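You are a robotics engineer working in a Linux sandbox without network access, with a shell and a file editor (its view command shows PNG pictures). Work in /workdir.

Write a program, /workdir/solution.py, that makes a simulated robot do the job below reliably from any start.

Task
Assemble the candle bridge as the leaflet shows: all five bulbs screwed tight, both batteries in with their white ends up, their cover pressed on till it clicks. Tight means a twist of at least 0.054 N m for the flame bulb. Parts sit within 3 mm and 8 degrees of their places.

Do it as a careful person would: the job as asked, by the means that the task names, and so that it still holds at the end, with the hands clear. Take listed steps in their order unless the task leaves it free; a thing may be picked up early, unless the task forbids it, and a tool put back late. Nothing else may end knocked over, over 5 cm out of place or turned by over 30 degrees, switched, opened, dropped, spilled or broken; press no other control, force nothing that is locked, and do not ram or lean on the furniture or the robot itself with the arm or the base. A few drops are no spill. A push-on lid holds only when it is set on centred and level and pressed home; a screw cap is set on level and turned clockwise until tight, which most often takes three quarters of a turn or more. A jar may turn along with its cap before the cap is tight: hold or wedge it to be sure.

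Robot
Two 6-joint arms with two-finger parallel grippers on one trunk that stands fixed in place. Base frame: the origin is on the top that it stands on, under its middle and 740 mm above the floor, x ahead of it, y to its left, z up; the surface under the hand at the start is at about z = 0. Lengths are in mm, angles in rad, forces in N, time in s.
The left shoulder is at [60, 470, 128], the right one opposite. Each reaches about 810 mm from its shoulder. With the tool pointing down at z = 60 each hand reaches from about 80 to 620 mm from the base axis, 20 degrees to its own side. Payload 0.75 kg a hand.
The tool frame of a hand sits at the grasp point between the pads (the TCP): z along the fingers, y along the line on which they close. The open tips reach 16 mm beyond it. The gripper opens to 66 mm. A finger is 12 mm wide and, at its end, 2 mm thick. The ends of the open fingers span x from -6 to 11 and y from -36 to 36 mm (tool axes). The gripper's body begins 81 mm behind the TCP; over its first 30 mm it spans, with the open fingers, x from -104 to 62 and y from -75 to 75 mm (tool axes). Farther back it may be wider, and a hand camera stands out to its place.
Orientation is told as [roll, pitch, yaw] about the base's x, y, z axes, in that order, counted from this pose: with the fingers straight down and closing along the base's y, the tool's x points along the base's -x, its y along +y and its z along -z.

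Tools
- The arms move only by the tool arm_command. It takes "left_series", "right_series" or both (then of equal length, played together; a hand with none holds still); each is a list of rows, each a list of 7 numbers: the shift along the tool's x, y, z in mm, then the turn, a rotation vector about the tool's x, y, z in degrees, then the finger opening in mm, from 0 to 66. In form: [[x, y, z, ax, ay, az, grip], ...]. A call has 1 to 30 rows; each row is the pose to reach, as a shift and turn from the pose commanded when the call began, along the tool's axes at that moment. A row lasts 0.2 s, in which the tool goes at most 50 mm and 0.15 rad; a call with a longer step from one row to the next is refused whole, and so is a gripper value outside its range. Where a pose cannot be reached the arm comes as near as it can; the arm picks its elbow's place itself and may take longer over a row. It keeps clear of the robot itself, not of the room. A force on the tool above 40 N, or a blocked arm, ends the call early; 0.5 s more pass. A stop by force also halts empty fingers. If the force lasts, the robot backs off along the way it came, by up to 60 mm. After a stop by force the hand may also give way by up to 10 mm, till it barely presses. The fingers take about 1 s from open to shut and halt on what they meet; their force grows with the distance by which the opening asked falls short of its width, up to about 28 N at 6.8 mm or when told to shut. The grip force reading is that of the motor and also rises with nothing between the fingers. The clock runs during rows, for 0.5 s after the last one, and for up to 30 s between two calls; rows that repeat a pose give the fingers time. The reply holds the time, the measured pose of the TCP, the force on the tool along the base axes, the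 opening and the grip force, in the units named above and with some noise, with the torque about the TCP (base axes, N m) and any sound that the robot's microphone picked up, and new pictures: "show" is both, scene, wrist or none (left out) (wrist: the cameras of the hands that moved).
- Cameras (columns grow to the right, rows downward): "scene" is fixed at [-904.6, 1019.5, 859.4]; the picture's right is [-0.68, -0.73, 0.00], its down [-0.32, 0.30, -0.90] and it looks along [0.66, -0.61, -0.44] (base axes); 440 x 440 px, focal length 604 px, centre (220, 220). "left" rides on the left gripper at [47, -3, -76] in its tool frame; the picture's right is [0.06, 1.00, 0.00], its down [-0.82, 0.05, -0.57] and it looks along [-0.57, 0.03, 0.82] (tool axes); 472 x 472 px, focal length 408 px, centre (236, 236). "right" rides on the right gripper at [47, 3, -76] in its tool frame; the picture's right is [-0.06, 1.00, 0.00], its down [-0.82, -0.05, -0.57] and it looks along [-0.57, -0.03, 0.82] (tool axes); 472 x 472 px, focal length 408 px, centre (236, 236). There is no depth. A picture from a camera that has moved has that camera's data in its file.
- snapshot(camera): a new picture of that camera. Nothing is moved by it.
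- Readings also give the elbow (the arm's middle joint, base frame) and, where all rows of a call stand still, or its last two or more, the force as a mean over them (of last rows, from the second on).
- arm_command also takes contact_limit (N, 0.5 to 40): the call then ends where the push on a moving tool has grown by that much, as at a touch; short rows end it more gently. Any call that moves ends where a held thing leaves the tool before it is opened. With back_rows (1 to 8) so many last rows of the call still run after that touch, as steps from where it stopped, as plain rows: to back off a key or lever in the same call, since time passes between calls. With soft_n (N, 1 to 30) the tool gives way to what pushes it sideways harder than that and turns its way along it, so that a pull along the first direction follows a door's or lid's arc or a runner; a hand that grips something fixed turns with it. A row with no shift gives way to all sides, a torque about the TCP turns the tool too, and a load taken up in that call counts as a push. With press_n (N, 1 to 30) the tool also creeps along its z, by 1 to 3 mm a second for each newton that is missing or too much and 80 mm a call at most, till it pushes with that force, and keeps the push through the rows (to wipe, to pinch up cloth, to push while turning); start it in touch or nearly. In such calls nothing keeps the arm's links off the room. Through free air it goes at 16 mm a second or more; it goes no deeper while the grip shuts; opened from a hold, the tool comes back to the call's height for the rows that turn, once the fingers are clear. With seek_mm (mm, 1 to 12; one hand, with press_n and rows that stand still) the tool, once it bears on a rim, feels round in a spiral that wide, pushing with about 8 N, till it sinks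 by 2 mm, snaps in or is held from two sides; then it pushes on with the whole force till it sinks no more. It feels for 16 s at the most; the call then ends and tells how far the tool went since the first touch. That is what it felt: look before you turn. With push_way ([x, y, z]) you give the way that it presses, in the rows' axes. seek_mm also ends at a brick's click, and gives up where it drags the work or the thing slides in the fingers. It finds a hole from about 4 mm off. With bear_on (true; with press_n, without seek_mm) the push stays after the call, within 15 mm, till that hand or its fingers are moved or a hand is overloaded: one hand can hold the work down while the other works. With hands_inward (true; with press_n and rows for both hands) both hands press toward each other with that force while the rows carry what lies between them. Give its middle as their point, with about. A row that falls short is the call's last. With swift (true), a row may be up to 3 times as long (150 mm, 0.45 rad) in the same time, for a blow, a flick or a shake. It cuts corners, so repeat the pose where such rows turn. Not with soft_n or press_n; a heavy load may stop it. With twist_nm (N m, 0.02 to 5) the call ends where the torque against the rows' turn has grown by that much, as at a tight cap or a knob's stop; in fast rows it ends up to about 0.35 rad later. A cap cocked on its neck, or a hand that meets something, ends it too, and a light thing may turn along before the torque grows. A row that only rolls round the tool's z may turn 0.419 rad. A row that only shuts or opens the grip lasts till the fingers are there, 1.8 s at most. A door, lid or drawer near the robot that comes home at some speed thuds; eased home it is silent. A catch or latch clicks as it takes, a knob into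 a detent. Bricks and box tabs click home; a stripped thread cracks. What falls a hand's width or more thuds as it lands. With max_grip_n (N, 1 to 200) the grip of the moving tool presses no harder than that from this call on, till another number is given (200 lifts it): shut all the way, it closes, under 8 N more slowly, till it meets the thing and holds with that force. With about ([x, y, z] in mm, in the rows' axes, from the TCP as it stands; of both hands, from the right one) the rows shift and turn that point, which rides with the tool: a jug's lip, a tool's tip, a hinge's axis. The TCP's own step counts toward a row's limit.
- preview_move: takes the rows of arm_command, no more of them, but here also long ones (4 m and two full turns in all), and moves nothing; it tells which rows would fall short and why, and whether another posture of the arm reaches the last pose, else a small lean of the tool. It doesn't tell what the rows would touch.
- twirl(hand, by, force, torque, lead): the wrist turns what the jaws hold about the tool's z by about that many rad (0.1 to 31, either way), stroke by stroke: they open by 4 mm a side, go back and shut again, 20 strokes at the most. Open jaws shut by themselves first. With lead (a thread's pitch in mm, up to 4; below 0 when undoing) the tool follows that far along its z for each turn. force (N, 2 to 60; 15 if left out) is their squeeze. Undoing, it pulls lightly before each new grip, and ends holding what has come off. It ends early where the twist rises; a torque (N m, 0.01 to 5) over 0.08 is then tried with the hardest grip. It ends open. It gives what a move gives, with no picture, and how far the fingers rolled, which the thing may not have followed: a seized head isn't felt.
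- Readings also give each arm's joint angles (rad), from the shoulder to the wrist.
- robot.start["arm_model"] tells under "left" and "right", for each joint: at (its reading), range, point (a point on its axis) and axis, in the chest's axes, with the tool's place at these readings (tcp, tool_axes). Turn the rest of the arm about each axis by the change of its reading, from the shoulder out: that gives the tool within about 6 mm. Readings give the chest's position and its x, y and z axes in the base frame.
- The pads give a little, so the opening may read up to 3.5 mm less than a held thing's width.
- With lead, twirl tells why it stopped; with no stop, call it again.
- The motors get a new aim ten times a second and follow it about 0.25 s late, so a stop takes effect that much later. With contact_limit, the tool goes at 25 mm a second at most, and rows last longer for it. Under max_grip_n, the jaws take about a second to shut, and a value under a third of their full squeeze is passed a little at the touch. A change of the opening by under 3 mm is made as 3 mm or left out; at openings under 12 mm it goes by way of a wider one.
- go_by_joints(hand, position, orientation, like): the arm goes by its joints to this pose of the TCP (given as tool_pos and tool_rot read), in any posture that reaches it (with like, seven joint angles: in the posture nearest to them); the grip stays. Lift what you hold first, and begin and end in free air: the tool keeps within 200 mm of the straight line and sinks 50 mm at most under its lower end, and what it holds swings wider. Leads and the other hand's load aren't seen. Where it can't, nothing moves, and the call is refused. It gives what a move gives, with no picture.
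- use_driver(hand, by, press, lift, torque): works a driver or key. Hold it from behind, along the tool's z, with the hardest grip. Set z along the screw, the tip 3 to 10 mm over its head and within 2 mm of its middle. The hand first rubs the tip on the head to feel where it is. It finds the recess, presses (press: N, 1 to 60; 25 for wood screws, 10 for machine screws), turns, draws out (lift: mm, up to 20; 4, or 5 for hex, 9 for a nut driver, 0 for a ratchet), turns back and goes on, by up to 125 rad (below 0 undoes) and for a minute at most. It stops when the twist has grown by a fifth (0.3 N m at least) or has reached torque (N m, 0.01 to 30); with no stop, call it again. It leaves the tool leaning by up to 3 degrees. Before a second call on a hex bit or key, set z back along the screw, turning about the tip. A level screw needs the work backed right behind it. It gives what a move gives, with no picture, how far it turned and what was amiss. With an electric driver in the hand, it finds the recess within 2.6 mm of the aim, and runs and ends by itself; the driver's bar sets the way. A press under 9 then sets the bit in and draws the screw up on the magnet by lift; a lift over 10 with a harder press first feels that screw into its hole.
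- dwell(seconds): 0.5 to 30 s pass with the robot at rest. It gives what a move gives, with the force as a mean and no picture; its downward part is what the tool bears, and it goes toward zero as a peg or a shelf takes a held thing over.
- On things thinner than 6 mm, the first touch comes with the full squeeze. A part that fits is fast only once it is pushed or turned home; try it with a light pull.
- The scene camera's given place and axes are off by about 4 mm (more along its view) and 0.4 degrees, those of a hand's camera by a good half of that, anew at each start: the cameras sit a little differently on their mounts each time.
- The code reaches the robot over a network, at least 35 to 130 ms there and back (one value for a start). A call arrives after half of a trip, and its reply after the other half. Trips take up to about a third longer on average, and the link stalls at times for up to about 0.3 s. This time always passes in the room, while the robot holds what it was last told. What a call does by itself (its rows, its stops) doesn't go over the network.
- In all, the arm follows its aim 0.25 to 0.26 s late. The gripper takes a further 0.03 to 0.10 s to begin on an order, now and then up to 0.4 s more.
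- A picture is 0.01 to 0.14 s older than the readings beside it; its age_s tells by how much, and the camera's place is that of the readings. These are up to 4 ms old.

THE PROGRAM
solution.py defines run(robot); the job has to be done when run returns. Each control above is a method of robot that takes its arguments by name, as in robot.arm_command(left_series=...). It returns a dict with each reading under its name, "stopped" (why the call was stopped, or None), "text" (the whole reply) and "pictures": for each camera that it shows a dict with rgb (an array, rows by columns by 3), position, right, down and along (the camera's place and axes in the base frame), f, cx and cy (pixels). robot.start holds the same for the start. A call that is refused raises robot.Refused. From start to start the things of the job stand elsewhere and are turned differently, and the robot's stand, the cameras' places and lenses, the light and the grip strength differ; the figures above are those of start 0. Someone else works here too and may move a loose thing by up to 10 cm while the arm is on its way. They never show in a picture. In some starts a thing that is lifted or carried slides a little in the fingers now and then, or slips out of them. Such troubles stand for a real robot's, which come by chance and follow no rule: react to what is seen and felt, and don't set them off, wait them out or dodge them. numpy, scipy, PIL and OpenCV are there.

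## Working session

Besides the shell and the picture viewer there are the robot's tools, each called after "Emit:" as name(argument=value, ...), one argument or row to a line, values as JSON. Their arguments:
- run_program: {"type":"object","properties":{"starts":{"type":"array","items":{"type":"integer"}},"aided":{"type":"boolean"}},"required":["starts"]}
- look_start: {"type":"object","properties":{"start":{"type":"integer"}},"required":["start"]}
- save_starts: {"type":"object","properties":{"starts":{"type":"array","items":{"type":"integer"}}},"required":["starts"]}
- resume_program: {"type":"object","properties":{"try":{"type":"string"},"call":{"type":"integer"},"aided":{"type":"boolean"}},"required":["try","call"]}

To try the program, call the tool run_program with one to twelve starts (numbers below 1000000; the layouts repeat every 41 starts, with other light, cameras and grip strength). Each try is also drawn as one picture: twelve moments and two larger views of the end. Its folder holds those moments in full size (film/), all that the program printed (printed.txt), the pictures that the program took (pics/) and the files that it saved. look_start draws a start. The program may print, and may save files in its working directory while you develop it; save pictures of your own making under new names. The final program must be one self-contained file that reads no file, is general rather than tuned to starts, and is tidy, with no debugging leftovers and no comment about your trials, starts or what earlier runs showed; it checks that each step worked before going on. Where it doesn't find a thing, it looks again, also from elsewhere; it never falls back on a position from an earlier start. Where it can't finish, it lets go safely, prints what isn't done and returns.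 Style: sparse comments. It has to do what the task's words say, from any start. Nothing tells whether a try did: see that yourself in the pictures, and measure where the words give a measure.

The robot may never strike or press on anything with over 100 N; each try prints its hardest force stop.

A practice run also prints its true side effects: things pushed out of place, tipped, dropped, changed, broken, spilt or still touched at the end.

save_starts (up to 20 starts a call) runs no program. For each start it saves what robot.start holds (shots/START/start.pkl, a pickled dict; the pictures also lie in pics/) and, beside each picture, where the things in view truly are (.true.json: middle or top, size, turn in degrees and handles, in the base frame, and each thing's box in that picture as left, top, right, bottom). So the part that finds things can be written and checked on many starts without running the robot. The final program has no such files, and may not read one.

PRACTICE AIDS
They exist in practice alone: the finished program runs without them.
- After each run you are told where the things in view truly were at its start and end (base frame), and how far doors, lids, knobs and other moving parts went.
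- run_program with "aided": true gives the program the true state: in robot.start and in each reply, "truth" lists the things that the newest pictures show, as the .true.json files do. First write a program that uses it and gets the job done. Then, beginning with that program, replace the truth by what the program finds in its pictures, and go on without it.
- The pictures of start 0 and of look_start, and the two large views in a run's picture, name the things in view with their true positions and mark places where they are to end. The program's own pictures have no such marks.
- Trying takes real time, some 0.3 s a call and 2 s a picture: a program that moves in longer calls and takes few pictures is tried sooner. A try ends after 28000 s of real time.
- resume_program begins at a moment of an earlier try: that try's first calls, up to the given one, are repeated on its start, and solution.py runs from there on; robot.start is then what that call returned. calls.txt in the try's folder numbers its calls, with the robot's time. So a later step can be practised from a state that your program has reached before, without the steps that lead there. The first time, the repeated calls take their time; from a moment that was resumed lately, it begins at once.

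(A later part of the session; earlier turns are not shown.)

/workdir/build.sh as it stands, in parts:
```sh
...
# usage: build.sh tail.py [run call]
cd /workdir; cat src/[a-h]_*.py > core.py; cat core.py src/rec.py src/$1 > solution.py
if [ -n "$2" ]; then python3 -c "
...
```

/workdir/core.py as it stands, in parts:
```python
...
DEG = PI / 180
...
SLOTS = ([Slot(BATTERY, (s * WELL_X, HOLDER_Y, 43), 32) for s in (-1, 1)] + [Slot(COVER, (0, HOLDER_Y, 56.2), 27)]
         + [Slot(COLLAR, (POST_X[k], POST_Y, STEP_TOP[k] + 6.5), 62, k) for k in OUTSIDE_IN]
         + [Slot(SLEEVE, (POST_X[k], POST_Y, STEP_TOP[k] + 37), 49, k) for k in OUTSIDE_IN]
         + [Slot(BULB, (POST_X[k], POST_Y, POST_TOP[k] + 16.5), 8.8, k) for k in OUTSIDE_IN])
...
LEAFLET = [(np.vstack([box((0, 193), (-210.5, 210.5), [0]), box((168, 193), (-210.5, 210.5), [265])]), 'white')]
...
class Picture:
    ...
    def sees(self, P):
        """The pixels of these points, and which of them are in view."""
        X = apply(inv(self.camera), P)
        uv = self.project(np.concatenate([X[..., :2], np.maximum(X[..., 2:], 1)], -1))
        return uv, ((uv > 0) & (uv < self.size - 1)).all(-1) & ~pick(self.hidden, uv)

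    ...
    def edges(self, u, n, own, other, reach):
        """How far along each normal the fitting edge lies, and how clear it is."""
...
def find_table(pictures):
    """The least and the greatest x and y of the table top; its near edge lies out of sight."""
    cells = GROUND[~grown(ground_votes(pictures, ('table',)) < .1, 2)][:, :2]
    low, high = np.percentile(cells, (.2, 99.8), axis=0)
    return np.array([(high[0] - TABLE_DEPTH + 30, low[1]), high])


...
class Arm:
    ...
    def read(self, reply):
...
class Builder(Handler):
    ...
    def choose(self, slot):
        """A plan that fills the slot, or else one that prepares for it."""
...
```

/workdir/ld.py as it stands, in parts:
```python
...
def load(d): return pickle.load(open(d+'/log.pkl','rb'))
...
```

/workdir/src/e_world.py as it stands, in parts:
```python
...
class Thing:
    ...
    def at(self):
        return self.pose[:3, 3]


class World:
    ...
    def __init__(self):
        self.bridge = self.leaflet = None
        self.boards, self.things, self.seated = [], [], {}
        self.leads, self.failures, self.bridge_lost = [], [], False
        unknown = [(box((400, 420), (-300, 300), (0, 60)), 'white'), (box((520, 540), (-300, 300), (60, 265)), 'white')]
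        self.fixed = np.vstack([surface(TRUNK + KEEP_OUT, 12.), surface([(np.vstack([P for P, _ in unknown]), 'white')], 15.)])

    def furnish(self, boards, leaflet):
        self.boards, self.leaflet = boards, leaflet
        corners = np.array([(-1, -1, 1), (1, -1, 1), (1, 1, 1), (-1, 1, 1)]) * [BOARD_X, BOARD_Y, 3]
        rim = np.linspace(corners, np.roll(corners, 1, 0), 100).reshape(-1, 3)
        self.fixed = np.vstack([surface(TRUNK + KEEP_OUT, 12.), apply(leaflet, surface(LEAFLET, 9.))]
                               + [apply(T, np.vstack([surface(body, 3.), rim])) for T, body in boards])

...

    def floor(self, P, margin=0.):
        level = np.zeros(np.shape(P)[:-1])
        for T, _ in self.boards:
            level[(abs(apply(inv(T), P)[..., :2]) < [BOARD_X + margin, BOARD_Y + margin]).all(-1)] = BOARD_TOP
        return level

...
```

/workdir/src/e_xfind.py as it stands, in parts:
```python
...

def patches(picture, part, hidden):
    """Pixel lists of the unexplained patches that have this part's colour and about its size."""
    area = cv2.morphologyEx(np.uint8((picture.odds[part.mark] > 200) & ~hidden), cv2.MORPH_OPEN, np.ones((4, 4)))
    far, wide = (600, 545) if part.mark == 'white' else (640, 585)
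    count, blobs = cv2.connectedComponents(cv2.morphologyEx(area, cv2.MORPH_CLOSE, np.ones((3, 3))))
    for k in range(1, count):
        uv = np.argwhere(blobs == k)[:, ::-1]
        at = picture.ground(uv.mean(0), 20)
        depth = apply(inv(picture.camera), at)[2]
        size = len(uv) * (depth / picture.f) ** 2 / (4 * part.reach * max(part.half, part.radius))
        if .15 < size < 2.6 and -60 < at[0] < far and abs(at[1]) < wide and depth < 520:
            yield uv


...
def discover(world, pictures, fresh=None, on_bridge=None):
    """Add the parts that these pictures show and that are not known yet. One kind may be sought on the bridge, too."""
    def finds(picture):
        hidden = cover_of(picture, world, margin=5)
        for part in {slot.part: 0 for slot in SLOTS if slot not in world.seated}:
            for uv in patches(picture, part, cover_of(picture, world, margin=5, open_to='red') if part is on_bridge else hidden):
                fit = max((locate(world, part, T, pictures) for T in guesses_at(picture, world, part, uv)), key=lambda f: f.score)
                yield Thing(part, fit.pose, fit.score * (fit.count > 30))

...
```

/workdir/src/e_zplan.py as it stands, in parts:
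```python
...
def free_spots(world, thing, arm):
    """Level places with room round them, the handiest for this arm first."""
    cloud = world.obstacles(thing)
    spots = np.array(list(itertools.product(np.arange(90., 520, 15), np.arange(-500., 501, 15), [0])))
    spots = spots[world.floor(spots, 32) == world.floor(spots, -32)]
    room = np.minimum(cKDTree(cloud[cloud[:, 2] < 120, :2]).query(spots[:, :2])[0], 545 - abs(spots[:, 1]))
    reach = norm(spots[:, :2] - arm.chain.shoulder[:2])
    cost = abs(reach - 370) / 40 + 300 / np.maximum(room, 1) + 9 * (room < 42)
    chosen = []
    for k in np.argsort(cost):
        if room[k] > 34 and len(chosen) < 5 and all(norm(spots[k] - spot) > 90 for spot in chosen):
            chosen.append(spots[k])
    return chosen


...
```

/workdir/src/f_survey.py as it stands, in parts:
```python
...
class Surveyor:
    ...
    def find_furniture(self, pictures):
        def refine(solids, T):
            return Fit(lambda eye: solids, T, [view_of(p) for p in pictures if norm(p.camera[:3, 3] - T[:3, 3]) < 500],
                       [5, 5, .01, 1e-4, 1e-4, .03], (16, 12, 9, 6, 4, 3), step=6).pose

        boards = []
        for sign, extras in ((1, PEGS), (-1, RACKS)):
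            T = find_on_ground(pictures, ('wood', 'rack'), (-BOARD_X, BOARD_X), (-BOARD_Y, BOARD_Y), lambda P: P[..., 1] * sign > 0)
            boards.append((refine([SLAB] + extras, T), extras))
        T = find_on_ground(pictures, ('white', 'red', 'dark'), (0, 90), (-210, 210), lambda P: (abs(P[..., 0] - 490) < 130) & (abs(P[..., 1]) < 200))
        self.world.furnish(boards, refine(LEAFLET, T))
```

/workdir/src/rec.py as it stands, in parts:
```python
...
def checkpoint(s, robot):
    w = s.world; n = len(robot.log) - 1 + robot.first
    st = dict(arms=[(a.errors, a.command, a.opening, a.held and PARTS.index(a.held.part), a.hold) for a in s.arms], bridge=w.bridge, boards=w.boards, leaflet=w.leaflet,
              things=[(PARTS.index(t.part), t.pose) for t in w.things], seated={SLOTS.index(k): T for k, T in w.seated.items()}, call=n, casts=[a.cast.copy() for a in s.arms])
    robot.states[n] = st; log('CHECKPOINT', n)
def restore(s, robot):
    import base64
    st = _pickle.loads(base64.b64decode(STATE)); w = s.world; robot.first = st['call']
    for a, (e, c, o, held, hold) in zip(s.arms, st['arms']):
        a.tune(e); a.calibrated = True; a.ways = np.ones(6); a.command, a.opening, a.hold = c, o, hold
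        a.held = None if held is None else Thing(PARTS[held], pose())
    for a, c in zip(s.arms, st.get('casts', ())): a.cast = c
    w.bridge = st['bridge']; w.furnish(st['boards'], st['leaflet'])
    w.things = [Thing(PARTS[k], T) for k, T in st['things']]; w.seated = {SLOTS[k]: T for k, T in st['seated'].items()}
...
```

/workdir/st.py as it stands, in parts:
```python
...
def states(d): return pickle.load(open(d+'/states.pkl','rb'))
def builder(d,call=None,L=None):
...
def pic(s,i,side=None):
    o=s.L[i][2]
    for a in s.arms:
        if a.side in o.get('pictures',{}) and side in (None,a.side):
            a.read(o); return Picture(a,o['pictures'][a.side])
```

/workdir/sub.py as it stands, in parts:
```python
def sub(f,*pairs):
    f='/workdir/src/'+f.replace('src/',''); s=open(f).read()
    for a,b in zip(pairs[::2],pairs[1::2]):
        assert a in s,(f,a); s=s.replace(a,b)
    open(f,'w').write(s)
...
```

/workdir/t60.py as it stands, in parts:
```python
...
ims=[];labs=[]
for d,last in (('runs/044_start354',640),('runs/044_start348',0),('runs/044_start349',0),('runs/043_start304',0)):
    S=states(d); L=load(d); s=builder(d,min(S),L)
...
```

```bash
cd /workdir && cat src/g_handle.py
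```

```text
# ---------------------------------------------------------------- handling

TRIES = 1.2 * np.array([(0, 0), (0, 0), (1, 0), (-1, 0), (0, 1), (0, -1), (1, 1), (-1, -1), (1, -1), (-1, 1)])
SWAY = np.array([[0, 0, 0, np.sin(a), 1.3 * np.sin(1.5 * a), 2.5 * np.sin(a / 2)] for a in np.arange(1, 15).clip(0, 12) * PI / 3]) * DEG
SLIDES = [(0, 0, 0), (-1.5, -1, 0), (1.5, 1, 0), (0, 4, 0), (-4, 0, 0), (4, 0, 0), (0, -4, 0), (0, 9, 0), (-3, 0, .3), (3, 0, -.3)]
THREAD, PITCH, SEATED = 4.7, 1.87, 2.8


def tool_for(arm, goal, wish):
    """The tool's pose, near the wished turn, that brings the held part to its goal."""
    R = wish @ arm.hold[:3, :3]
    R = swing(R[:, 2], goal[:3, 2]) @ R
    if not arm.held.part.round:
        R = goal[:3, :3] @ rz(PI * (R[:, 0] @ goal[:3, 0] < 0))
    return pose(goal[:3, 3], R) @ inv(arm.hold)


def is_tight(twists):
    """Whether the last readings show well over the twist asked for, beyond the wrist's own friction."""
    return sum(twists[-3:]) / 3 > .135 or sum(twists[-6:]) / 6 > .11


def load_mask(picture):
    arm = picture.arm
    return picture.mask([] if arm.held is None else moved(inv(arm.mount) @ arm.hold, arm.held.part.solids), 5)


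class Handler(Surveyor):
    """Picks parts up, puts them down and fixes them."""

    def check(self, picture, sought=None):
        """Forget the things that this picture no longer shows, and add the new ones."""
        world = self.world
        for thing in list(world.things):
            if picture.sees(apply(thing.pose, thing.part.points[::7]))[1].mean() > .7:
                hidden = cover_of(picture, world, thing, thing.at)
                total, count = filling(picture, thing.part.body, thing.pose, hidden)
                if count > 300 and total < .3 * count:
                    log('  gone', thing.part.name, thing.at, total / count)
                    world.lose(thing)
        known = len(world.things)  #DEV
        discover(world, self.recent + [picture], [picture], sought)
        for thing in world.things[known:]:  #DEV
            log('  new', thing.part.name, thing.at, thing.pose[2, 2], thing.score)

    def refit_bridge(self, picture):
        """Update the bridge's pose from a near view, if that shows enough of it."""
        world = self.world
        view = (picture, picture.camera, picture.hidden | load_mask(picture))
        flat = pose(world.bridge[:3, 3] * [1, 1, 0], rz(heading(world.bridge[:, 0])))
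        starts = [shifted(flat, (x, y, 0)) for x, y in ((0, 0), (7, 0), (-7, 0), (0, 7), (0, -7))]
        fit = best_fit(world.body, flat, [view], [6, 6, .5, .002, .002, .05], starts, (16, 12, 8, 5, 3, 3), .5)
        log('    bridge %.2f' % fit.score, fit.count, difference(fit.pose, world.bridge) * [1, 1, 1, 57, 57, 57])
        peek(fit.score < .56, 'bridge', picture, seen_from(picture.camera, world.body, fit.pose), view[2])
        if fit.count < 60:
            return
        if fit.score < .42:
            world.bridge_lost = True
            raise Trouble('the bridge is not where it was')
        world.bridge = fit.pose

    def refit(self, arm):
        """Update the poses of the part in the hand and of the bridge."""
        picture = arm.picture()
        self.refit_load(picture)
        self.refit_bridge(picture)

    @staticmethod
    def refit_load(picture):
        arm = picture.arm
        if arm.width < 8:
            raise Trouble('the part has slipped out')
        starts = [pose((x, 0, z), ry(turn)) @ arm.hold for x, z, turn in SLIDES]
        fit = best_fit(arm.held.part.body, arm.hold, [(picture, arm.mount, picture.hidden)], [3, .7, 2, .02, .1, .02], starts)
        log('    load %.2f' % fit.score, fit.count, difference(fit.pose, arm.hold) * [1, 1, 1, 57, 57, 57])
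        peek(fit.score < .6, 'load', picture, seen_from(arm.mount, arm.held.part.body, fit.pose))
        if fit.score < .3:
            raise Trouble('the part has shifted in the hand')
        arm.hold = fit.pose

    def pick(self, plan):
        arm, world, thing = plan.target.arm, self.world, plan.thing
        part, G = thing.part, plan.grasp.at(plan.spin)
        thing.pose = plan.start
        world.failures.append(plan.start @ G)
        self.take_turn(arm)
        arm.opening = 66.
        self.travel(arm, arm.joints_for(backed(thing.pose @ G, STANDOFF)), rest=1, show='wrist')
        picture = arm.picture()
        self.check(picture)
        fit = locate(world, part, thing.pose, [picture], thing)
        log('  pick', part.name, arm.side, thing.at, 'up %.2f' % thing.pose[2, 2], 'lean %.0f' % (plan.grasp.lean / DEG), 'cost', plan.cost, 'score', fit.score, fit.count, difference(fit.pose, thing.pose) * [1, 1, 1, 57, 57, 57])
        peek(fit.score < .6, 'pick', picture, seen_from(picture.camera, part.body, fit.pose))
        if thing not in world.things or fit.score < (.6 if part is COVER else .4):
            world.lose(thing)
            raise Trouble('the %s is not where it was' % part.name)
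        thing.pose = fit.pose
        T = thing.pose @ G
        if Site(world, arm, thing.pose, thing).rate(T, plan.opening, np.inf, 0) == np.inf:
            raise Trouble('the %s has to be taken another way' % part.name)
        arm.opening = plan.opening
        for distance in (26, 13):
            arm.move(backed(T, distance), 2.5 + distance / 4)
        for distance in (6, 0, 0, 0):
            error = arm.nudge(backed(T, distance), (0, 0, TIP))
            if (not distance and error[2] < 1.2) or arm.force[2] > 20:
                break
        log('    at', error * [1, 1, 1, 57, 57, 57], arm.force)
        if distance + error[2] > 3.5:
            raise Trouble('the fingers do not get down to the %s' % part.name)
        arm.grip(0, SQUEEZE[part])
        arm.hold = inv(arm.tool) @ thing.pose
        arm.hold[1, 3] = 0
        log('    grip', arm.width, arm.reply[arm.side + '_finger_force'])
        if not plan.grasp.fits(arm.width, 3):
            world.lose(thing)
            raise Trouble('the %s was missed' % part.name)
        arm.held, arm.grasp, arm.heard = thing, plan.grasp, ''
        world.things.remove(thing)
        arm.move(shifted(arm.tool, 25 * UP + np.clip(25 - arm.berth(arm.tool, arm.width), 0, 25) * arm.outward()), 5, 0, 0)
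        world.failures.pop()

    def release(self, arm, rise=35):
        arm.relax()
        arm.grip(min(arm.width + 7.5, 66))
        arm.held = None
        if rise:
            arm.move(raised(arm.tool, rise), 6, show='wrist')

    def lay_down(self, site):
        arm, thing = site.arm, site.arm.held
        wish = (site.pose @ arm.grasp.at(site.best(arm.grasp)[1]))[:3, :3]
        log('  lay down', site.pose[:3, 3], site.pose[:3, 2])
        self.travel(arm, arm.joints_for(raised(tool_for(arm, site.pose, wish), 25)), rest=1, show='wrist')
        with contextlib.suppress(Trouble):
            self.refit_load(arm.picture())
        T = tool_for(arm, site.pose, wish)
        arm.move(raised(T, 9), 4)
        arm.nudge(raised(T, -2.5), arm.hold[:3, 3], learn=0)
        thing.pose, thing.score = site.pose, 1.
        thing.rests.append(site.pose)
        self.world.things.append(thing)
        self.release(arm)

    def insert(self, arm, slot):
        """Bring the held part into the mouth of its slot. Gives the tool's pose at which it sits."""
        world = self.world
        spin = Seat(world, arm, slot).best(arm.grasp)[1]
        if spin is None:
            raise Trouble('the hand cannot get at the place')
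        wish = world.bridge @ slot.pose @ arm.grasp.at(spin)
        if slot.part is BULB and not arm.grasp.lean:
            start = plan_strokes(world, arm, slot)[0]
            wish = wish if start is None else start

        def over(height):
            return raised(tool_for(arm, world.bridge @ slot.pose, wish[:3, :3]), height)

        high = next((h for h in (42, 34, 26) if strain(arm, over(slot.entry + h)) < strain(arm, over(slot.entry)) + 1), 20)
        self.travel(arm, arm.joints_for(over(slot.entry + high)), rest=1, show='wrist')
        self.refit(arm)
        stalls = []
        for aside in TRIES:
            arm.move(over(slot.entry + 16), 5, .7, show='wrist')
            self.refit(arm)
            T = shifted(over(0), np.r_[aside, 0])
            if self.enter(arm, slot, T, stalls):
                return T
            log('    STALLED')
            arm.move(raised(arm.tool, 28), 5, 0)
        raise Trouble('the %s does not go in' % slot.part.name)

    def enter(self, arm, slot, T, stalls):
        """Ease the held part into its slot; tells whether it went in, rather than stop short or give way in the fingers."""
        hold, needed = arm.hold, 1.5 if slot.part is BULB else 6
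        if slot.part is BULB and arm.grasp.lean and stalls:
            needed = np.clip(np.median(stalls) + 3.2, -1, needed)
        tip = apply(hold, (0, 0, -slot.part.half))
        for height in (10, 5):
            arm.nudge(raised(T, slot.entry + height), tip)
            log('    down', height, difference(arm.tool @ pose(tip), raised(T, slot.entry + height) @ pose(tip)) * [1, 1, 1, 57, 57, 57])
        for depth, doubt in ((4.5, 1.5), (8, 0), (12, 0)):
            error = arm.nudge(raised(T, slot.entry - depth), tip, learn=0)
            log('    down', -depth, error * [1, 1, 1, 57, 57, 57], arm.force)
            if error[2] > 5.5 or depth - error[2] > needed + doubt:
                break
        if depth - error[2] < needed:
            stalls.append(depth - error[2])
            return False
        self.refit_load(arm.picture())
        if angle(arm.hold[:3, 2], hold[:3, 2]) > 8 * DEG or norm(arm.hold[:3, 3] - hold[:3, 3]) > 4:
            return False
        arm.hold = hold
        return True

    @staticmethod
    def lower(arm, slot, T):
        """Follow the part down to its seat in steps that limit the push; where it binds, sway the wrist."""
        height = arm.tool[2, 3] - T[2, 3]
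        for _ in range(12):
            arm.move(raised(T, max(height - 11, -3)), 4, 0)
            height, last = arm.tool[2, 3] - T[2, 3], height
            log('    lower', difference(arm.tool, T) * [1, 1, 1, 57, 57, 57], arm.force)
            if height < 2.5 or (last - height < 2 and height < 6):
                return
            if last - height < 2:
                log('NOTE binds')
                arm.send(arm.pushing(arm.q, 5) + SWAY / 2)
        raise Trouble('the %s is stuck' % slot.part.name)

    def press(self, arm, T):
        """Work the cover down over its neck with a swaying wrist, then push harder and harder till it clicks."""
        def push(force, sway):
            height = arm.tool[2, 3] - T[2, 3]
            q = arm.joints_for(raised(T, np.clip(height, 0, 8)), arm.q)
            log('    press', force, sway, difference(arm.tool, T) * [1, 1, 1, 57, 57, 57], arm.force)
            if q is None or height < -6 or not arm.send(arm.pushing(q, force) + SWAY * sway):
                raise Trouble('the cover did not click')

        arm.move(raised(T, 15), 4, 0)
        arm.nudge(raised(T, 10), apply(arm.hold, (0, 0, -COVER.half)), learn=0)
        for force, sway in ((5, .3), (7, .6), (7, .9), (8, 1.2), (8, 1.5)):
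            if arm.tool[2, 3] - T[2, 3] > 3.2:
                push(force, sway)
        for force in range(11, 36, 3):
            if 'snap' not in arm.heard:
                push(force, .3)
        if 'snap' not in arm.heard:
            raise Trouble('the cover did not click')

    def turn_in(self, arm, slot, turn):
        """Turn the bulb clockwise, and reckon how far down that takes it."""
        arm.roll(turn)
        self.world.seated[slot] = raised(slot.pose, max(self.world.proud(slot) - turn * PITCH / (2 * PI), 0))

    def start_thread(self, arm, slot):
        """Give the bulb its first turn, if it is held in line with the wrist."""
        if not arm.grasp.lean and norm(arm.hold[:2, 3]) < 1.6 and arm.hold[2, 2] < -np.cos(2.5 * DEG):
            arm.send([arm.pushing(arm.q, 2)])
            self.turn_in(arm, slot, min(plan_strokes(self.world, arm, slot)[1], 3.2))

    def screw(self, arm, slot):
        """Turn the bulb stroke by stroke till the fingers slip on it under a twist well above the one asked for."""
        world = self.world
        if plan_strokes(world, arm, slot)[2] == np.inf:
            arm = min(self.arms, key=lambda other: plan_strokes(world, other, slot)[2])
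        self.take_turn(arm)
        for _ in range(14):
            T, length, _ = plan_strokes(world, arm, slot)
            if T is None:
                raise Trouble('no hand can turn the bulb')
            arm.opening = BULB_OPENING
            if norm(difference(arm.tool, T)[:2]) > 5 or arm.tool[2, 2] > -.997:
                self.travel(arm, arm.joints_for(raised(T, 38)), rest=1, show='wrist')
                self.refit_bridge(arm.picture())
                arm.move(raised(plan_strokes(world, arm, slot)[0], 10), 5)
            arm.roll(arm.chain.sign * (arm.joints_for(T)[5] - arm.q[5]), show='wrist')
            self.refit_bridge(arm.picture())
            T = pose(apply(world.bridge, slot.pose[:3, 3]) + UP * 6.5, T[:3, :3])
            for _ in range(4):
                error = difference(arm.tool, T)
                if norm(error[:2]) < 1 and abs(error[2]) < 2.5:
                    break
                arm.nudge(T, (0, 0, 5))
            arm.grip(0, SQUEEZE[BULB])
            if abs(arm.width - 17.4) > 2:
                arm.grip(BULB_OPENING)
                arm.move(raised(arm.tool, 38), 6, show='wrist')
                self.inspect(arm, slot)
                raise Trouble('the bulb was missed')
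            arm.send([arm.pushing(arm.q, 1.5)])
            z0 = difference(arm.tool, T)  #DEV
            twists, turned = [0.], 0.
            while turned < length - .1 and not is_tight(twists):
                turn = min(length - turned, 1.4 if twists[-1] < .085 and world.proud(slot) > .8 else .25)
                self.turn_in(arm, slot, turn)
                twists.append(arm.twist)
                turned += turn
            log('    stroke', z0[:3], difference(arm.tool, T)[:3], np.array(twists[1:]), turned, arm.width)
            arm.grip(BULB_OPENING)
            if is_tight(twists):
                world.seated[slot] = slot.pose
                arm.move(raised(arm.tool, 38), 6, show='wrist')
                return arm
        raise Trouble('the bulb does not get tight')

    def height_of(self, slot, picture):
        """How far above its seat the slot's part is seen to be, or None if it is not seen there."""
        world, part, camera = self.world, slot.part, picture.camera
        T = world.bridge @ slot.pose
        solids = seen_from(camera, world.body, world.bridge)
        names = np.array(['any'] + [name for _, name in solids])[picture.paint(solids)[0]]
        covered = picture.mask(moved(inv(camera) @ T, part.solids)) & ~np.isin(names, ['hole'] + [name for _, name in part.solids])
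        hidden = picture.hidden | grown(covered, 2)
        fit = best_fit(part.body, T, [(picture, camera, hidden)], [.6, .6, 6, .02, .02, .02], [raised(T, z) for z in (0, 5, 12)], enough=.6)
        total, count = filling(picture, part.body, fit.pose, hidden)
        log('    seen', part.name, '%.2f' % fit.score, fit.count, count, '%.2f' % (total / max(count, 1)), difference(fit.pose, T) * [1, 1, 1, 57, 57, 57])
        return fit.pose[2, 3] - T[2, 3] if fit.score > .3 and total > .3 * count else None

    def measure(self, arm, slot):
        """The lowest height at which the slot's part is seen, if need be from several sides, or None."""
        heights = []
        for yaw in (None, 0, 1.3, -1.3):
            picture = arm.picture() if yaw is None else self.look(arm, apply(self.world.bridge, slot.pose[:3, 3]), 170, yaw, -.1)
            self.refit_bridge(picture)
            height = self.height_of(slot, picture)
            if height is not None:
                heights.append(height)
                if height < SEATED:
                    break
            log('NOTE not seen seated', height)
        return min(heights, default=None)

    def inspect(self, arm, slot):
        """Make sure that the slot's part is there. Gives its height above its seat."""
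        height = self.measure(arm, slot)
        if height is None:
            del self.world.seated[slot]
            self.world.leads.append((slot.part, apply(self.world.bridge, slot.pose[:3, 3])))
            raise Trouble('the %s is not in its place' % slot.part.name)
        return height

    def reseat(self, arm, slot, height):
        """Take hold again of a part that was left too high, and work it down."""
        seat = self.world.bridge @ slot.pose
        _, spin, opening = Site(self.world, arm, raised(seat, height), slot, 35).best(arm.grasp)
        if spin is not None:
            T, arm.opening = seat @ arm.grasp.at(spin), opening
            self.travel(arm, arm.joints_for(raised(T, height + 35)))
            arm.move(raised(T, height), 4)
            arm.grip(0, SQUEEZE[slot.part])
            self.lower(arm, slot, T)
            self.release(arm)

    def haul(self):
        """Move the bridge to where both hands reach all of it, if that gains enough."""
        world = self.world
        arm, G, path, goal = plan_haul(world, self.arms)
        if awkwardness(goal) > awkwardness(world.bridge) - 2:
            return
        self.hauls += 1
        log('haul', arm.side, world.bridge[:2, 3], heading(world.bridge[:, 0]) / DEG, '->', goal[:2, 3], heading(goal[:, 0]) / DEG, 'height', path[-1][2, 3], awkwardness(world.bridge), awkwardness(goal))
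        self.take_turn(arm)
        arm.opening = 66.
        before = world.bridge
        self.travel(arm, arm.joints_for(raised(before @ G, OVER_POSTS)), rest=1, show='wrist')
        self.refit_bridge(arm.picture())
        if norm(difference(world.bridge, before) * [1, 1, 1, 0, 0, 150]) > 8:
            raise Trouble('the bridge has been moved')
        arm.move(raised(world.bridge @ G, 28), 8, show='wrist')
        self.refit_bridge(arm.picture())
        T = world.bridge @ G
        arm.move(raised(T, 12), 5)
        arm.move(T, 4)
        arm.grip(0, 200)
        log('    grip', arm.width)
        if abs(arm.width - 51.5) > 3:
            raise Trouble('the bridge was missed')
        G, world.bridge_lost = inv(world.bridge) @ arm.tool, True
        joints = [arm.joints_for(P @ G) for P in path]
        arm.follow([q for q in joints if q is not None], 0)
        log('    carried', difference(arm.tool, path[-1] @ G), arm.width)
        arm.move(raised(goal @ G, -1), 3, 0)
        arm.grip(66)
        world.bridge, world.bridge_lost = goal, False
        arm.move(raised(arm.tool, OVER_POSTS), 10, show='wrist')
        self.refit_bridge(arm.picture())
```

```bash
cd /workdir && cat src/h_build.py && cat src/d_arm.py
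```

```text
# ----------------------------------------------------------------- the job

class Builder(Handler):
    """Works through the leaflet and copes with what goes wrong."""

    def survey(self):
        pictures = self.calibrate()
        for arm in self.arms[::-1]:
            pictures += self.sweep(arm)
        self.find_furniture(pictures)
        discover(self.world, pictures)
        for thing in self.world.things:  #DEV
            log('thing', thing.part.name, thing.at, 'up %.2f' % thing.pose[2, 2], thing.score)

    def nearest_arm(self, place):
        return self.arms[int(place[1] < 0)]

    def scan(self, part, place, distance=310, yaw=0., tilt=.3):
        with contextlib.suppress(Trouble):
            picture = self.look(self.nearest_arm(place), (place[0], place[1], 10), distance, yaw, tilt, margin=30)
            self.check(picture, part)
            self.recent = self.recent[-3:] + [picture]

    def follow_leads(self):
        """Look round the places where parts went missing; one that was lost over its slot may have fallen into it."""
        world = self.world
        while world.leads:
            part, place = world.leads.pop()
            log('lead', part.name, place)
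            self.recent = []
            for yaw, distance in ((0, 310), (1.2, 340), (-1.2, 340), (.4, 420)):
                if world.missing(part):
                    self.scan(part, place, distance, yaw)
            for slot in SLOTS:
                below = norm((apply(world.bridge, slot.pose[:3, 3]) - place)[:2]) < 22
                if below and slot.part is part and part is not COVER and slot not in world.seated and world.missing(part):
                    height = self.measure(self.nearest_arm(place), slot)
                    if height is not None and height < THREAD + 2:
                        world.seated[slot] = raised(slot.pose, height)
        self.recent = []

    def search(self, part):
        """Look over the whole table till one more part of this kind is clearly seen."""
        known, yaw = list(self.world.things), (.7, -.7, 0, 1.4, -1.4)[self.searches % 5]
        self.searches += 1
        log('search', part.name, yaw)
        sides = (1, -1) if part in (COLLAR, SLEEVE) else (-1, 1)
        for side, (x, y) in itertools.product(sides, SWEEP + ((40, 260), (110, 40), (280, 30), (430, 40), (600, 300))):
            if not any(thing.part is part and thing.score > CLEARLY and thing not in known for thing in self.world.things):
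                self.scan(part, (x, side * y), 310, yaw * side, .2)
        self.recent = []

    def find_bridge(self):
        world = self.world
        for yaw, arm in itertools.product((0, 1, -1), self.arms[::-1]):
            picture = self.look(arm, apply(world.bridge, (0, 0, 50)), 360, yaw, .15, margin=40)
            seen = self.sight_bridge(picture)
            if seen is not None:
                T = picture.camera @ seen
                world.bridge, world.bridge_lost = pose(T[:3, 3] * [1, 1, 0], rz(heading(T[:, 0]))), False
                log('bridge found', T[:3, 3], heading(T[:, 0]) / DEG)
                return
        raise Trouble('the bridge was not found')

    def withdraw(self, arm):
        """Take the hand up into free air, letting go first of anything but a loose part."""
        if arm.held is not None and not arm.grasp.fits(arm.width, 5):
            self.world.leads.append((arm.held.part, arm.tool[:3, 3]))
            arm.held = None
        if arm.held is None and arm.opening == 0:
            arm.relax()
            arm.grip(min(arm.width + 10, 66))
        for way, rise in itertools.product((UP, UP + arm.outward() / 2), (90, 60, 40, 20)):
            with contextlib.suppress(Trouble):
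                if arm.tool[2, 3] < 200:
                    arm.move(shifted(arm.tool, way * rise), 8)
                break

    def put_away(self, arm):
        """Put what the hand holds down in a free place."""
        for aslant in (False, True) if arm.held is not None else ():
            for sites in resting_sites(self.world, arm.held, arm, aslant):
                site = min(sites, key=lambda s: s.best(arm.grasp)[0])
                if site.best(arm.grasp)[0] < np.inf:
                    return self.lay_down(site)

    def tidy_up(self):
        """Bring the hands and the knowledge of the table back in order."""
        for arm in self.arms:
            self.withdraw(arm)
        if self.world.bridge_lost:
            self.find_bridge()
        else:
            for arm in self.arms:
                self.put_away(arm)
        self.follow_leads()

    def choose(self, slot):
        """A plan that fills the slot, or else one that prepares for it."""
        world = self.world
        targets = [Seat(world, arm, slot) for arm in self.arms]
        wanted = sum(other.part is slot.part and other not in world.seated for other in SLOTS)
        things = sorted((thing for thing in world.things if thing.part is slot.part), key=lambda thing: thing.score)[-wanted:]
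        in_the_way = [thing for thing in things if (abs(apply(inv(world.bridge), thing.at)[:2] - (0, POST_Y)) < (225, 115)).all()]
        for group in (in_the_way, things):
            best = None
            for thing in group:
                best = plan_transfer(thing, sources(world, thing, self.arms, thing.pose), targets, best.cost if best else np.inf) or best
            for thing in group if best is None else [best.thing] * int(best.cost > 15):
                plan = plan_staging(world, thing, self.arms, targets, best.cost if best else np.inf)
                if plan:
                    return plan, False
            if best:
                return best, True
        if not things or world.missing(slot.part):
            self.search(slot.part)
        else:
            world.lose(things[0])
        raise Trouble('no %s can be taken' % slot.part.name)

    def place(self, arm, slot):
        """Put the held part in its slot and let go."""
        T = self.insert(arm, slot)
        if slot.part is COVER:
            self.press(arm, T)
        elif slot.part is not BULB:
            self.lower(arm, slot, T)
        self.world.seated[slot], arm.held = raised(slot.pose, THREAD * (slot.part is BULB)), None
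        if slot.part is BULB:
            self.start_thread(arm, slot)
        self.release(arm, 35 * (slot.part is not BULB or arm.grasp.lean != 0))

    def fit(self, slot):
        """Take one step toward filling the slot; tells whether it is done."""
        if slot not in self.world.seated:
            if self.worker.held is None:
                plan, direct = self.choose(slot)
                self.worker = plan.target.arm
                self.pick(plan)
                if not direct:
                    self.lay_down(plan.target)
                    return False
            self.place(self.worker, slot)
        if slot.part is BULB:
            self.worker = self.screw(self.worker, slot)
        height = self.inspect(self.worker, slot)
        if height > SEATED and slot.part not in (COVER, BULB):
            self.reseat(self.worker, slot, height)
            height = self.inspect(self.worker, slot)
        if height > SEATED + 2:
            raise Trouble('the %s sits too high' % slot.part.name)
        return True

    def persist(self, step, tries):
        """Repeat a step till it tells that it is done, putting things in order after each mishap."""
        for _ in range(tries):
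            try:
                if self.trouble:
                    self.tidy_up()
                self.trouble = None
                if step() is not False:
                    return
            except Trouble as trouble:
                log('TROUBLE', trouble, _tb.extract_tb(trouble.__traceback__)[-1].name)
                self.trouble = trouble
        raise self.trouble or Trouble('no headway')

    def assemble(self):
        world = self.world
        if world.bridge is None:  #DEV
            self.persist(self.survey, 2)  #DEDENT
        self.done = list(world.seated)  #DEV
        for slot in SLOTS:
            if slot in self.done: continue  #DEV
            checkpoint(self, self.robot)
            log('SLOT', SLOTS.index(slot), slot.part.name)
            if awkwardness(world.bridge) > 4.5 and self.hauls < 6 and not any(other.part is BULB for other in world.seated):
                with contextlib.suppress(Trouble):
                    self.persist(self.haul, 3)
            self.persist(lambda: self.fit(slot), 20)
            self.done.append(slot)

    def finish(self):
        """Let go of everything and take the hands clear."""
        for step in (self.withdraw, self.put_away, self.park):
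            for arm in self.arms:
                with contextlib.suppress(Trouble):
                    step(arm)


def run(robot):
    builder = Builder(robot)
    if STATE: restore(builder, robot)  #DEV
    try:
        builder.assemble()
    except Trouble as trouble:
        print('Stopped: %s.' % trouble)
    finally:
        builder.finish()
        left = collections.Counter(slot.part.name for slot in SLOTS if slot not in builder.done)
        print('Not fitted: %s.' % ', '.join('%s (%d)' % item for item in left.items()) if left else 'The candle bridge is assembled.')


# ------------------------------------------------------------------ motion

class Arm:
    """One arm, moved in true coordinates through its calibration."""

    def __init__(self, robot, side):
        self.robot, self.side = robot, side
        self.chain = Chain(side)
        self.calibrated, self.cast = False, np.zeros(3, np.float32)
        self.tune(np.zeros(15))
        self.opening, self.heard, self.fault = 66., '', None
        self.held = self.hold = self.grasp = None
        self.read(robot.start)
        self.command, self.ways = self.q + lead(self.q, 0), np.zeros(6)

    def tune(self, errors):
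        """Set the joints' offsets, the camera's misfit on its mount and the shoulder's shift."""
        s = self.chain.sign
        self.errors, self.offsets, self.base = errors, errors[:6], errors[12:]
        self.mount = pose((47.1, 2.8 * s, -75.9), rz(.0599 * s) @ ry(-.6129) @ rz(PI / 2)) @ pose(errors[6:9], rot(errors[9:12]))

    def read(self, reply):
        self.reply = reply
        q = np.delete(np.array(reply[self.side + '_joint angles'], float), 2)
        T = pose(reply[self.side + '_tool_pos'],
                 Rotation.from_euler('xyz', reply[self.side + '_tool_rot']).as_matrix() @ hand_turn(0))
        weight = np.repeat([.006, 1.], 3)
        A = np.vstack([self.chain.jacobian(q) * weight[:, None], np.eye(6)])
        b = np.r_[difference(T, self.chain.forward(q)) * weight, np.zeros(6)]
        self.q = q + np.linalg.lstsq(A, b, rcond=None)[0]
        self.width = reply[self.side + '_grip_width']
        self.force = np.array(reply[self.side + '_force'], float)
        self.twist = reply[self.side + '_ft_torque'][2]
        if reply.get('heard'):
            log('HEARD', reply['heard'])
            self.heard += reply['heard']

    def tool_at(self, q):
        return shifted(self.chain.forward(q + self.offsets), self.base)

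    @property
    def tool(self):
        return self.tool_at(self.q)

    def joints_for(self, T, near=None):
        q = self.chain.inverse(shifted(T, -self.base), near)
        if q is None:
            return None
        q = q - self.offsets
        return q if ((q >= LIMITS[:, 0]) & (q <= LIMITS[:, 1])).all() else None

    def berth(self, T, opening):
        """About how much nearer to the arm's own foot the robot would let the hand go."""
        q = self.joints_for(T)
        if q is None:
            return -np.inf
        P = apply(self.chain.forward(q), [(0, s * y, z) for y, z in ((5 + opening / 2, -15), (29, -100)) for s in (-1, 1)])
        return (norm(P - self.chain.shoulder * [1, 1, 0] - 47 * UP) - [130, 130, 170, 170]).min()

    def outward(self):
        return unit((self.tool[:3, 3] - self.chain.shoulder) * [1, 1, 0])

    def send(self, commands, **options):
        """Play joint commands as rows; tells whether they all ran."""
        show = options.pop('show', 'none')
        todo = list(commands)
        while todo:
            start = self.chain.forward(self.command)
            rows, last, q = [], start, self.command
            while todo and len(rows) < 30:
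                for share in (1, .5, .25, .1, .03):
                    aim = q + (todo[0] - q) * share
                    T = self.chain.forward(aim)
                    step = inv(last) @ T
                    turn = rotvec(step[:3, :3])
                    rolls = norm(turn[:2]) < 1e-6 and norm(step[:3, 3]) < 1e-6
                    if norm(step[:3, 3]) < 47 and norm(turn) < (.41 if rolls else .147):
                        break
                row = inv(start) @ T
                turn = rotvec(row[:3, :3])
                if norm(turn) > 2.6:
                    break
                rows.append([float(v) for v in np.r_[row[:3, 3], turn / DEG, self.opening].round(4)])
                last, q = T, aim
                if share == 1:
                    todo.pop(0)
            try:
                reply = self.robot.arm_command(**{self.side + '_series': rows}, show='none' if todo else show, **options)
            except self.robot.Refused as refusal:
                raise Trouble(str(refusal)) from refusal
            self.read(reply)
            self.command = q
            self.fault = reply['stopped'] or next((key for key in reply if 'out of reach' in key), None)
            if self.fault:
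                log('STOP', self.side, self.fault, reply.get(self.fault), self.force)
                self.command = self.q + lead(self.q, 0)
                return False
        return True

    def follow(self, path, learn=1., rest=0, **options):
        """Take the joints along a path, one point a row. A share of the error that is left corrects later moves."""
        path = np.array(path)
        padded = np.vstack([self.q, self.q, path, path[-1]])
        ways = np.clip((padded[3:] - padded[:-3]) / (np.array([.03, .15, .12, .05, .05, .05]) * DEG), -1, 1)
        commands = [q + lead(q, way) for q, way in zip(path, ways)]
        preload = self.q + lead(self.q, ways[0])
        if abs(preload - self.command).max() > .3 * DEG:
            commands.insert(0, preload)
        for way in ways:
            self.ways = np.where(abs(way) == 1, way, self.ways)
        if not self.send(commands + commands[-1:] * rest, **options):
            raise Trouble(self.fault)
        self.command = self.command - learn * np.clip(path[-1] - self.q, -.04, .04) * abs(ways[-1])

    def relax(self, **options):
        """Stop pushing and stay where the hand is."""
        self.send([self.q + lead(self.q, 0)], **options)

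    def pushing(self, q, force):
        """The command with which the hand, blocked at q, pushes straight down with this force."""
        torques = self.chain.jacobian(q)[2] * -force
        return q + lead(q, np.clip(torques / 500, -1, 1)) + torques / STIFFNESS

    def line(self, A, B, step=6., near=None):
        """Joint path along a straight line, or None if a part of it is out of reach."""
        d = difference(B, A)
        n = int(max(norm(d[:3]) / step, norm(d[3:]) / min(.12, step / 100))) + 1
        path = [self.q if near is None else near]
        for s in np.arange(1, n + 1) / n:
            path.append(self.joints_for(pose(A[:3, 3] + s * d[:3], rot(s * d[3:]) @ A[:3, :3]), path[-1]))
            if path[-1] is None:
                return None
        return path[1:]

    def move(self, T, step=6., learn=.5, rest=1, **options):
        path = self.line(self.tool, T, step)
        if path is None:
            raise Trouble('out of reach')
        self.follow(path, learn, rest, **options)

    def nudge(self, T, tip, step=2., learn=.7, **options):
        """A short move that is exact at this point of the tool: where the wrist can make up for them, the heavy joints do not turn back."""
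        J = self.chain.jacobian(self.q + self.offsets)
        J[:3] += np.cross(J[3:].T, self.tool[:3, :3] @ tip).T
        error = difference(T @ pose(tip), self.tool @ pose(tip))
        weight, heavy = np.array([10, 10, 2, 60, 60, 60]), self.ways * [1, 1, 1, 0, 0, 0]
        A, b = np.vstack([J * weight[:, None], np.diag([60, 60, 10, 1, 1, 1])]), np.r_[error * weight, np.zeros(6)]
        change = lsq_linear(A, b, (np.where(heavy > 0, 0, -np.inf), np.where(heavy < 0, 0, np.inf)), 'bvls').x
        left = J @ change - error
        if left[2] > 1.2 or left[2] < -4 or norm(left[3:]) > 1.2 * DEG:
            change = np.linalg.lstsq(A, b, rcond=None)[0]
        moving = abs(change) > .02 * DEG
        self.ways = np.where(moving, np.sign(change), self.ways)
        n, goal = int(norm(error[:3]) / step) + 1, self.q + change
        commands = [q + lead(q, self.ways * moving) for q in self.q + np.r_[1:n + 1, n][:, None] / n * change]
        if not self.send(commands, **options):
            raise Trouble(self.fault)
        self.command = self.command - learn * np.clip(goal - self.q, -.04, .04) * moving
        return difference(self.tool @ pose(tip), T @ pose(tip))

    def roll(self, turn, **options):
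        """Turn the last joint alone; above 0 is clockwise, seen from behind the hand."""
        n = int(abs(turn) / .35) + 1
        if not self.send([self.command + np.eye(6)[5] * self.chain.sign * turn * k / n for k in range(1, n + 1)], **options):
            raise Trouble(self.fault)

    def paced(self, points, step=38.):
        """Rows along a chain of joint points, easing in and out."""
        points = np.array([self.q] + list(points))
        poses = [self.chain.forward(q) for q in points]
        gaps = np.array([difference(b, a) for a, b in zip(poses, poses[1:])])
        cost = np.r_[0, np.cumsum(np.maximum(norm(gaps[:, :3]) / step, norm(gaps[:, 3:]) / .138) + 1e-6)]
        n = int(np.ceil(cost[-1] + 1.2))
        pace = np.ones(n)
        pace[0], pace[-1] = .5, .3
        at = np.cumsum(pace) / pace.sum() * cost[-1]
        return np.array([np.interp(at, cost, column) for column in points.T]).T

    def grip(self, opening, force=None, **options):
        self.opening = float(opening)
        if force:
            options['max_grip_n'] = force
        self.send([self.command], **options)

    def picture(self):
        if self.side not in self.reply.get('pictures', {}):
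            self.send([self.command], show='wrist')
        return Picture(self, self.reply['pictures'][self.side])


ERRORS = np.r_[np.array([.7, .4, .5, 2.2, 1.4, 3.]) * DEG, 1.4, 1.4, 2.4, np.full(3, .2 * DEG), 3.3, 3., 1.3]


def fit_fingers(pictures):
    """Where the tool lies in the camera's frame, from the outlines of the open fingers."""
    arm = pictures[0].arm
    views = [(picture, arm.mount, np.zeros_like(picture.hidden)) for picture in pictures]
    fit = Fit(lambda eye: fingers_body(pictures[0].width), pose(), views, [2, 2, 2, .002, .002, .002],
              (25, 20, 16, 12, 9, 6, 4, 2.5, 2.5))
    fit.tool = inv(arm.mount) @ fit.pose
    return fit


def calibrate(sightings, fingers):
    """Tune the arms so that their sightings of the bridge agree. Gives the bridge's pose and the worst misfit."""
    arms = list(fingers)
    middle = pose((0, 0, 50))
    scale = np.array([.3, .3, .4, .0015, .0015, .0015])
    weights = {arm: np.linalg.cholesky(fit.information * (fit.score > .6) / 20 + 1e-9 * np.eye(6)).T
               for arm, fit in fingers.items()}

    def misfit(z):
        for arm, errors in zip(arms, z[3:].reshape(-1, 15)):
            arm.tune(errors * ERRORS)
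        bridge = pose((z[0], z[1], 0), rz(z[2])) @ middle
        return np.concatenate([difference(picture.camera @ seen @ middle, bridge) / scale for picture, seen in sightings]
                              + [weights[arm] @ difference(arm.mount @ fingers[arm].tool, pose()) for arm in arms] + [z[3:]])

    first = sightings[0][0].camera @ sightings[0][1]
    z = np.concatenate([first[:2, 3], [heading(first[:, 0])]] + [arm.errors / ERRORS for arm in arms])
    z = least_squares(misfit, z, loss='soft_l1', f_scale=3).x
    return pose((z[0], z[1], 0), rz(z[2])), abs(misfit(z)[:6 * len(sightings)]).max()
```

```bash
cd /workdir && cat sub.py && grep -n "TABLE_DEPTH" src/*.py && cat > p53.py <<'E'
from sub import *
sub('src/e_world.py', """        self.bridge = self.leaflet = None
""", """        self.bridge = self.leaflet = self.table = None
""")
sub('src/e_world.py', """    def floor(self, P, margin=0.):""", """    def inset(self, P):
        \"\"\"How far these places lie inside the table's edges.\"\"\"
        return np.minimum(P[..., :2] - self.table[0], self.table[1] - P[..., :2]).min(-1)

    def floor(self, P, margin=0.):""")
sub('src/e_xfind.py', "def patches(picture, part, hidden):", "def patches(picture, world, part, hidden):",
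 """    far, wide = (600, 545) if part.mark == 'white' else (640, 585)
""", "",
 "-60 < at[0] < far and abs(at[1]) < wide and depth < 520", "world.inset(at) > (0 if part.mark == 'white' else -35) and depth < 520",
 "patches(picture, part, cover_of", "patches(picture, world, part, cover_of")
sub('src/e_zplan.py', "545 - abs(spots[:, 1]))", "world.inset(spots))")
sub('src/f_survey.py', "        self.world.furnish(boards, refine(LEAFLET, T))", "        self.world.furnish(boards, refine(LEAFLET, T))\n        self.world.table = find_table(pictures)")
sub('src/rec.py', "boards=w.boards,", "boards=w.boards, table=w.table,", "w.bridge = st['bridge'];", "w.table = st.get('table', np.array([(-60, -545), (640, 545)])); w.bridge = st['bridge'];")
sub('st.py', "    return s\n", """    w.table=st['table'] if 'table' in st else find_table([pic(s,i) for i in range(1,min(S)+1) if isinstance(L[i][2],dict) and L[i][2].get('pictures')])
    for a in s.arms: a.read(L[st['call']][2])
    return s
""")
E
python3 p53.py && ./build.sh x_all.py && cat > t62.py <<'E'
from st import *
d='runs/044_start354'
S=states(d); L=load(d); s=builder(d,max(S),L); w=s.world
print(w.table, sorted(S), len(L))
for i in range(max(S),len(L)):
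    if isinstance(L[i][2],dict) and L[i][2].get('pictures'):
        p=pic(s,i); uv,seen=p.sees(np.array([653,265,10.]))
        if seen:
            n=len(w.things); discover(w,[p]); print(i,uv.round(),[(t.part.name,t.at.round(),round(t.score,2)) for t in w.things[n:]],flush=True)
            if len(w.things)>n: break
slot=[x for x in SLOTS if x not in w.seated][0]
print(SLOTS.index(slot))
plan,direct=s.choose(slot); print(direct,plan.cost,plan.thing.at,plan.grasp.lean/DEG,plan.target.arm.side)
E
python3 t62.py; grep -n "gone\|search\|lead" runs/044_start354/dbg.txt | head
```

```text
def sub(f,*pairs):
    f='/workdir/src/'+f.replace('src/',''); s=open(f).read()
    for a,b in zip(pairs[::2],pairs[1::2]):
        assert a in s,(f,a); s=s.replace(a,b)
    open(f,'w').write(s)
def cut(f,a,b,new):
    f='/workdir/src/'+f.replace('src/',''); s=open(f).read(); i=s.index(a); j=s.index(b,i+1) if b else len(s)
    open(f,'w').write(s[:i]+new+s[j:])
src/b_shapes.py:112:TABLE_DEPTH, BOARD_X, BOARD_Y, BOARD_TOP = 800., 149.5, 129.7, 8.
src/c_vision.py:274:    return np.array([(high[0] - TABLE_DEPTH + 30, low[1]), high])
275:  gone sleeve [581.5  258.92  11.79] 0.07
279:lead sleeve [581.5  258.92  11.79]
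300:search sleeve 0.7
303:  gone sleeve [-60.33 102.64  11.19] 0.26
307:lead sleeve [-60.33 102.64  11.19]
308:search sleeve -0.7
310:search sleeve 0
312:search sleeve 1.4
314:search sleeve -1.4
317:  gone sleeve [-73.62 243.07  11.28] 0.18Traceback (most recent call last):
  File "/workdir/p53.py", line 18, in <module>
    sub('st.py', "    return s\n", """    w.table=st['table'] if 'table' in st else find_table([pic(s,i) for i in range(1,min(S)+1) if isinstance(L[i][2],dict) and L[i][2].get('pictures')])
    ~~~^^^^^^^^^^^^^^^^^^^^^^^^^^^^^^^^^^^^^^^^^^^^^^^^^^^^^^^^^^^^^^^^^^^^^^^^^^^^^^^^^^^^^^^^^^^^^^^^^^^^^^^^^^^^^^^^^^^^^^^^^^^^^^^^^^^^^^^^^^^^^^^^^^^^^^^^^^^^^^^^^^^^^^^^^^^^^^^^^^^^^^
        for a in s.arms: a.read(L[st['call']][2])
        ^^^^^^^^^^^^^^^^^^^^^^^^^^^^^^^^^^^^^^^^^
        return s
        ^^^^^^^^
    """)
    ^^^^
  File "/workdir/sub.py", line 2, in sub
    f='/workdir/src/'+f.replace('src/',''); s=open(f).read()
                                              ~~~~^^^
FileNotFoundError: [Errno 2] No such file or directory: '/workdir/src/st.py'
python3.13: can't open file '/workdir/t62.py': [Errno 2] No such file or directory
```

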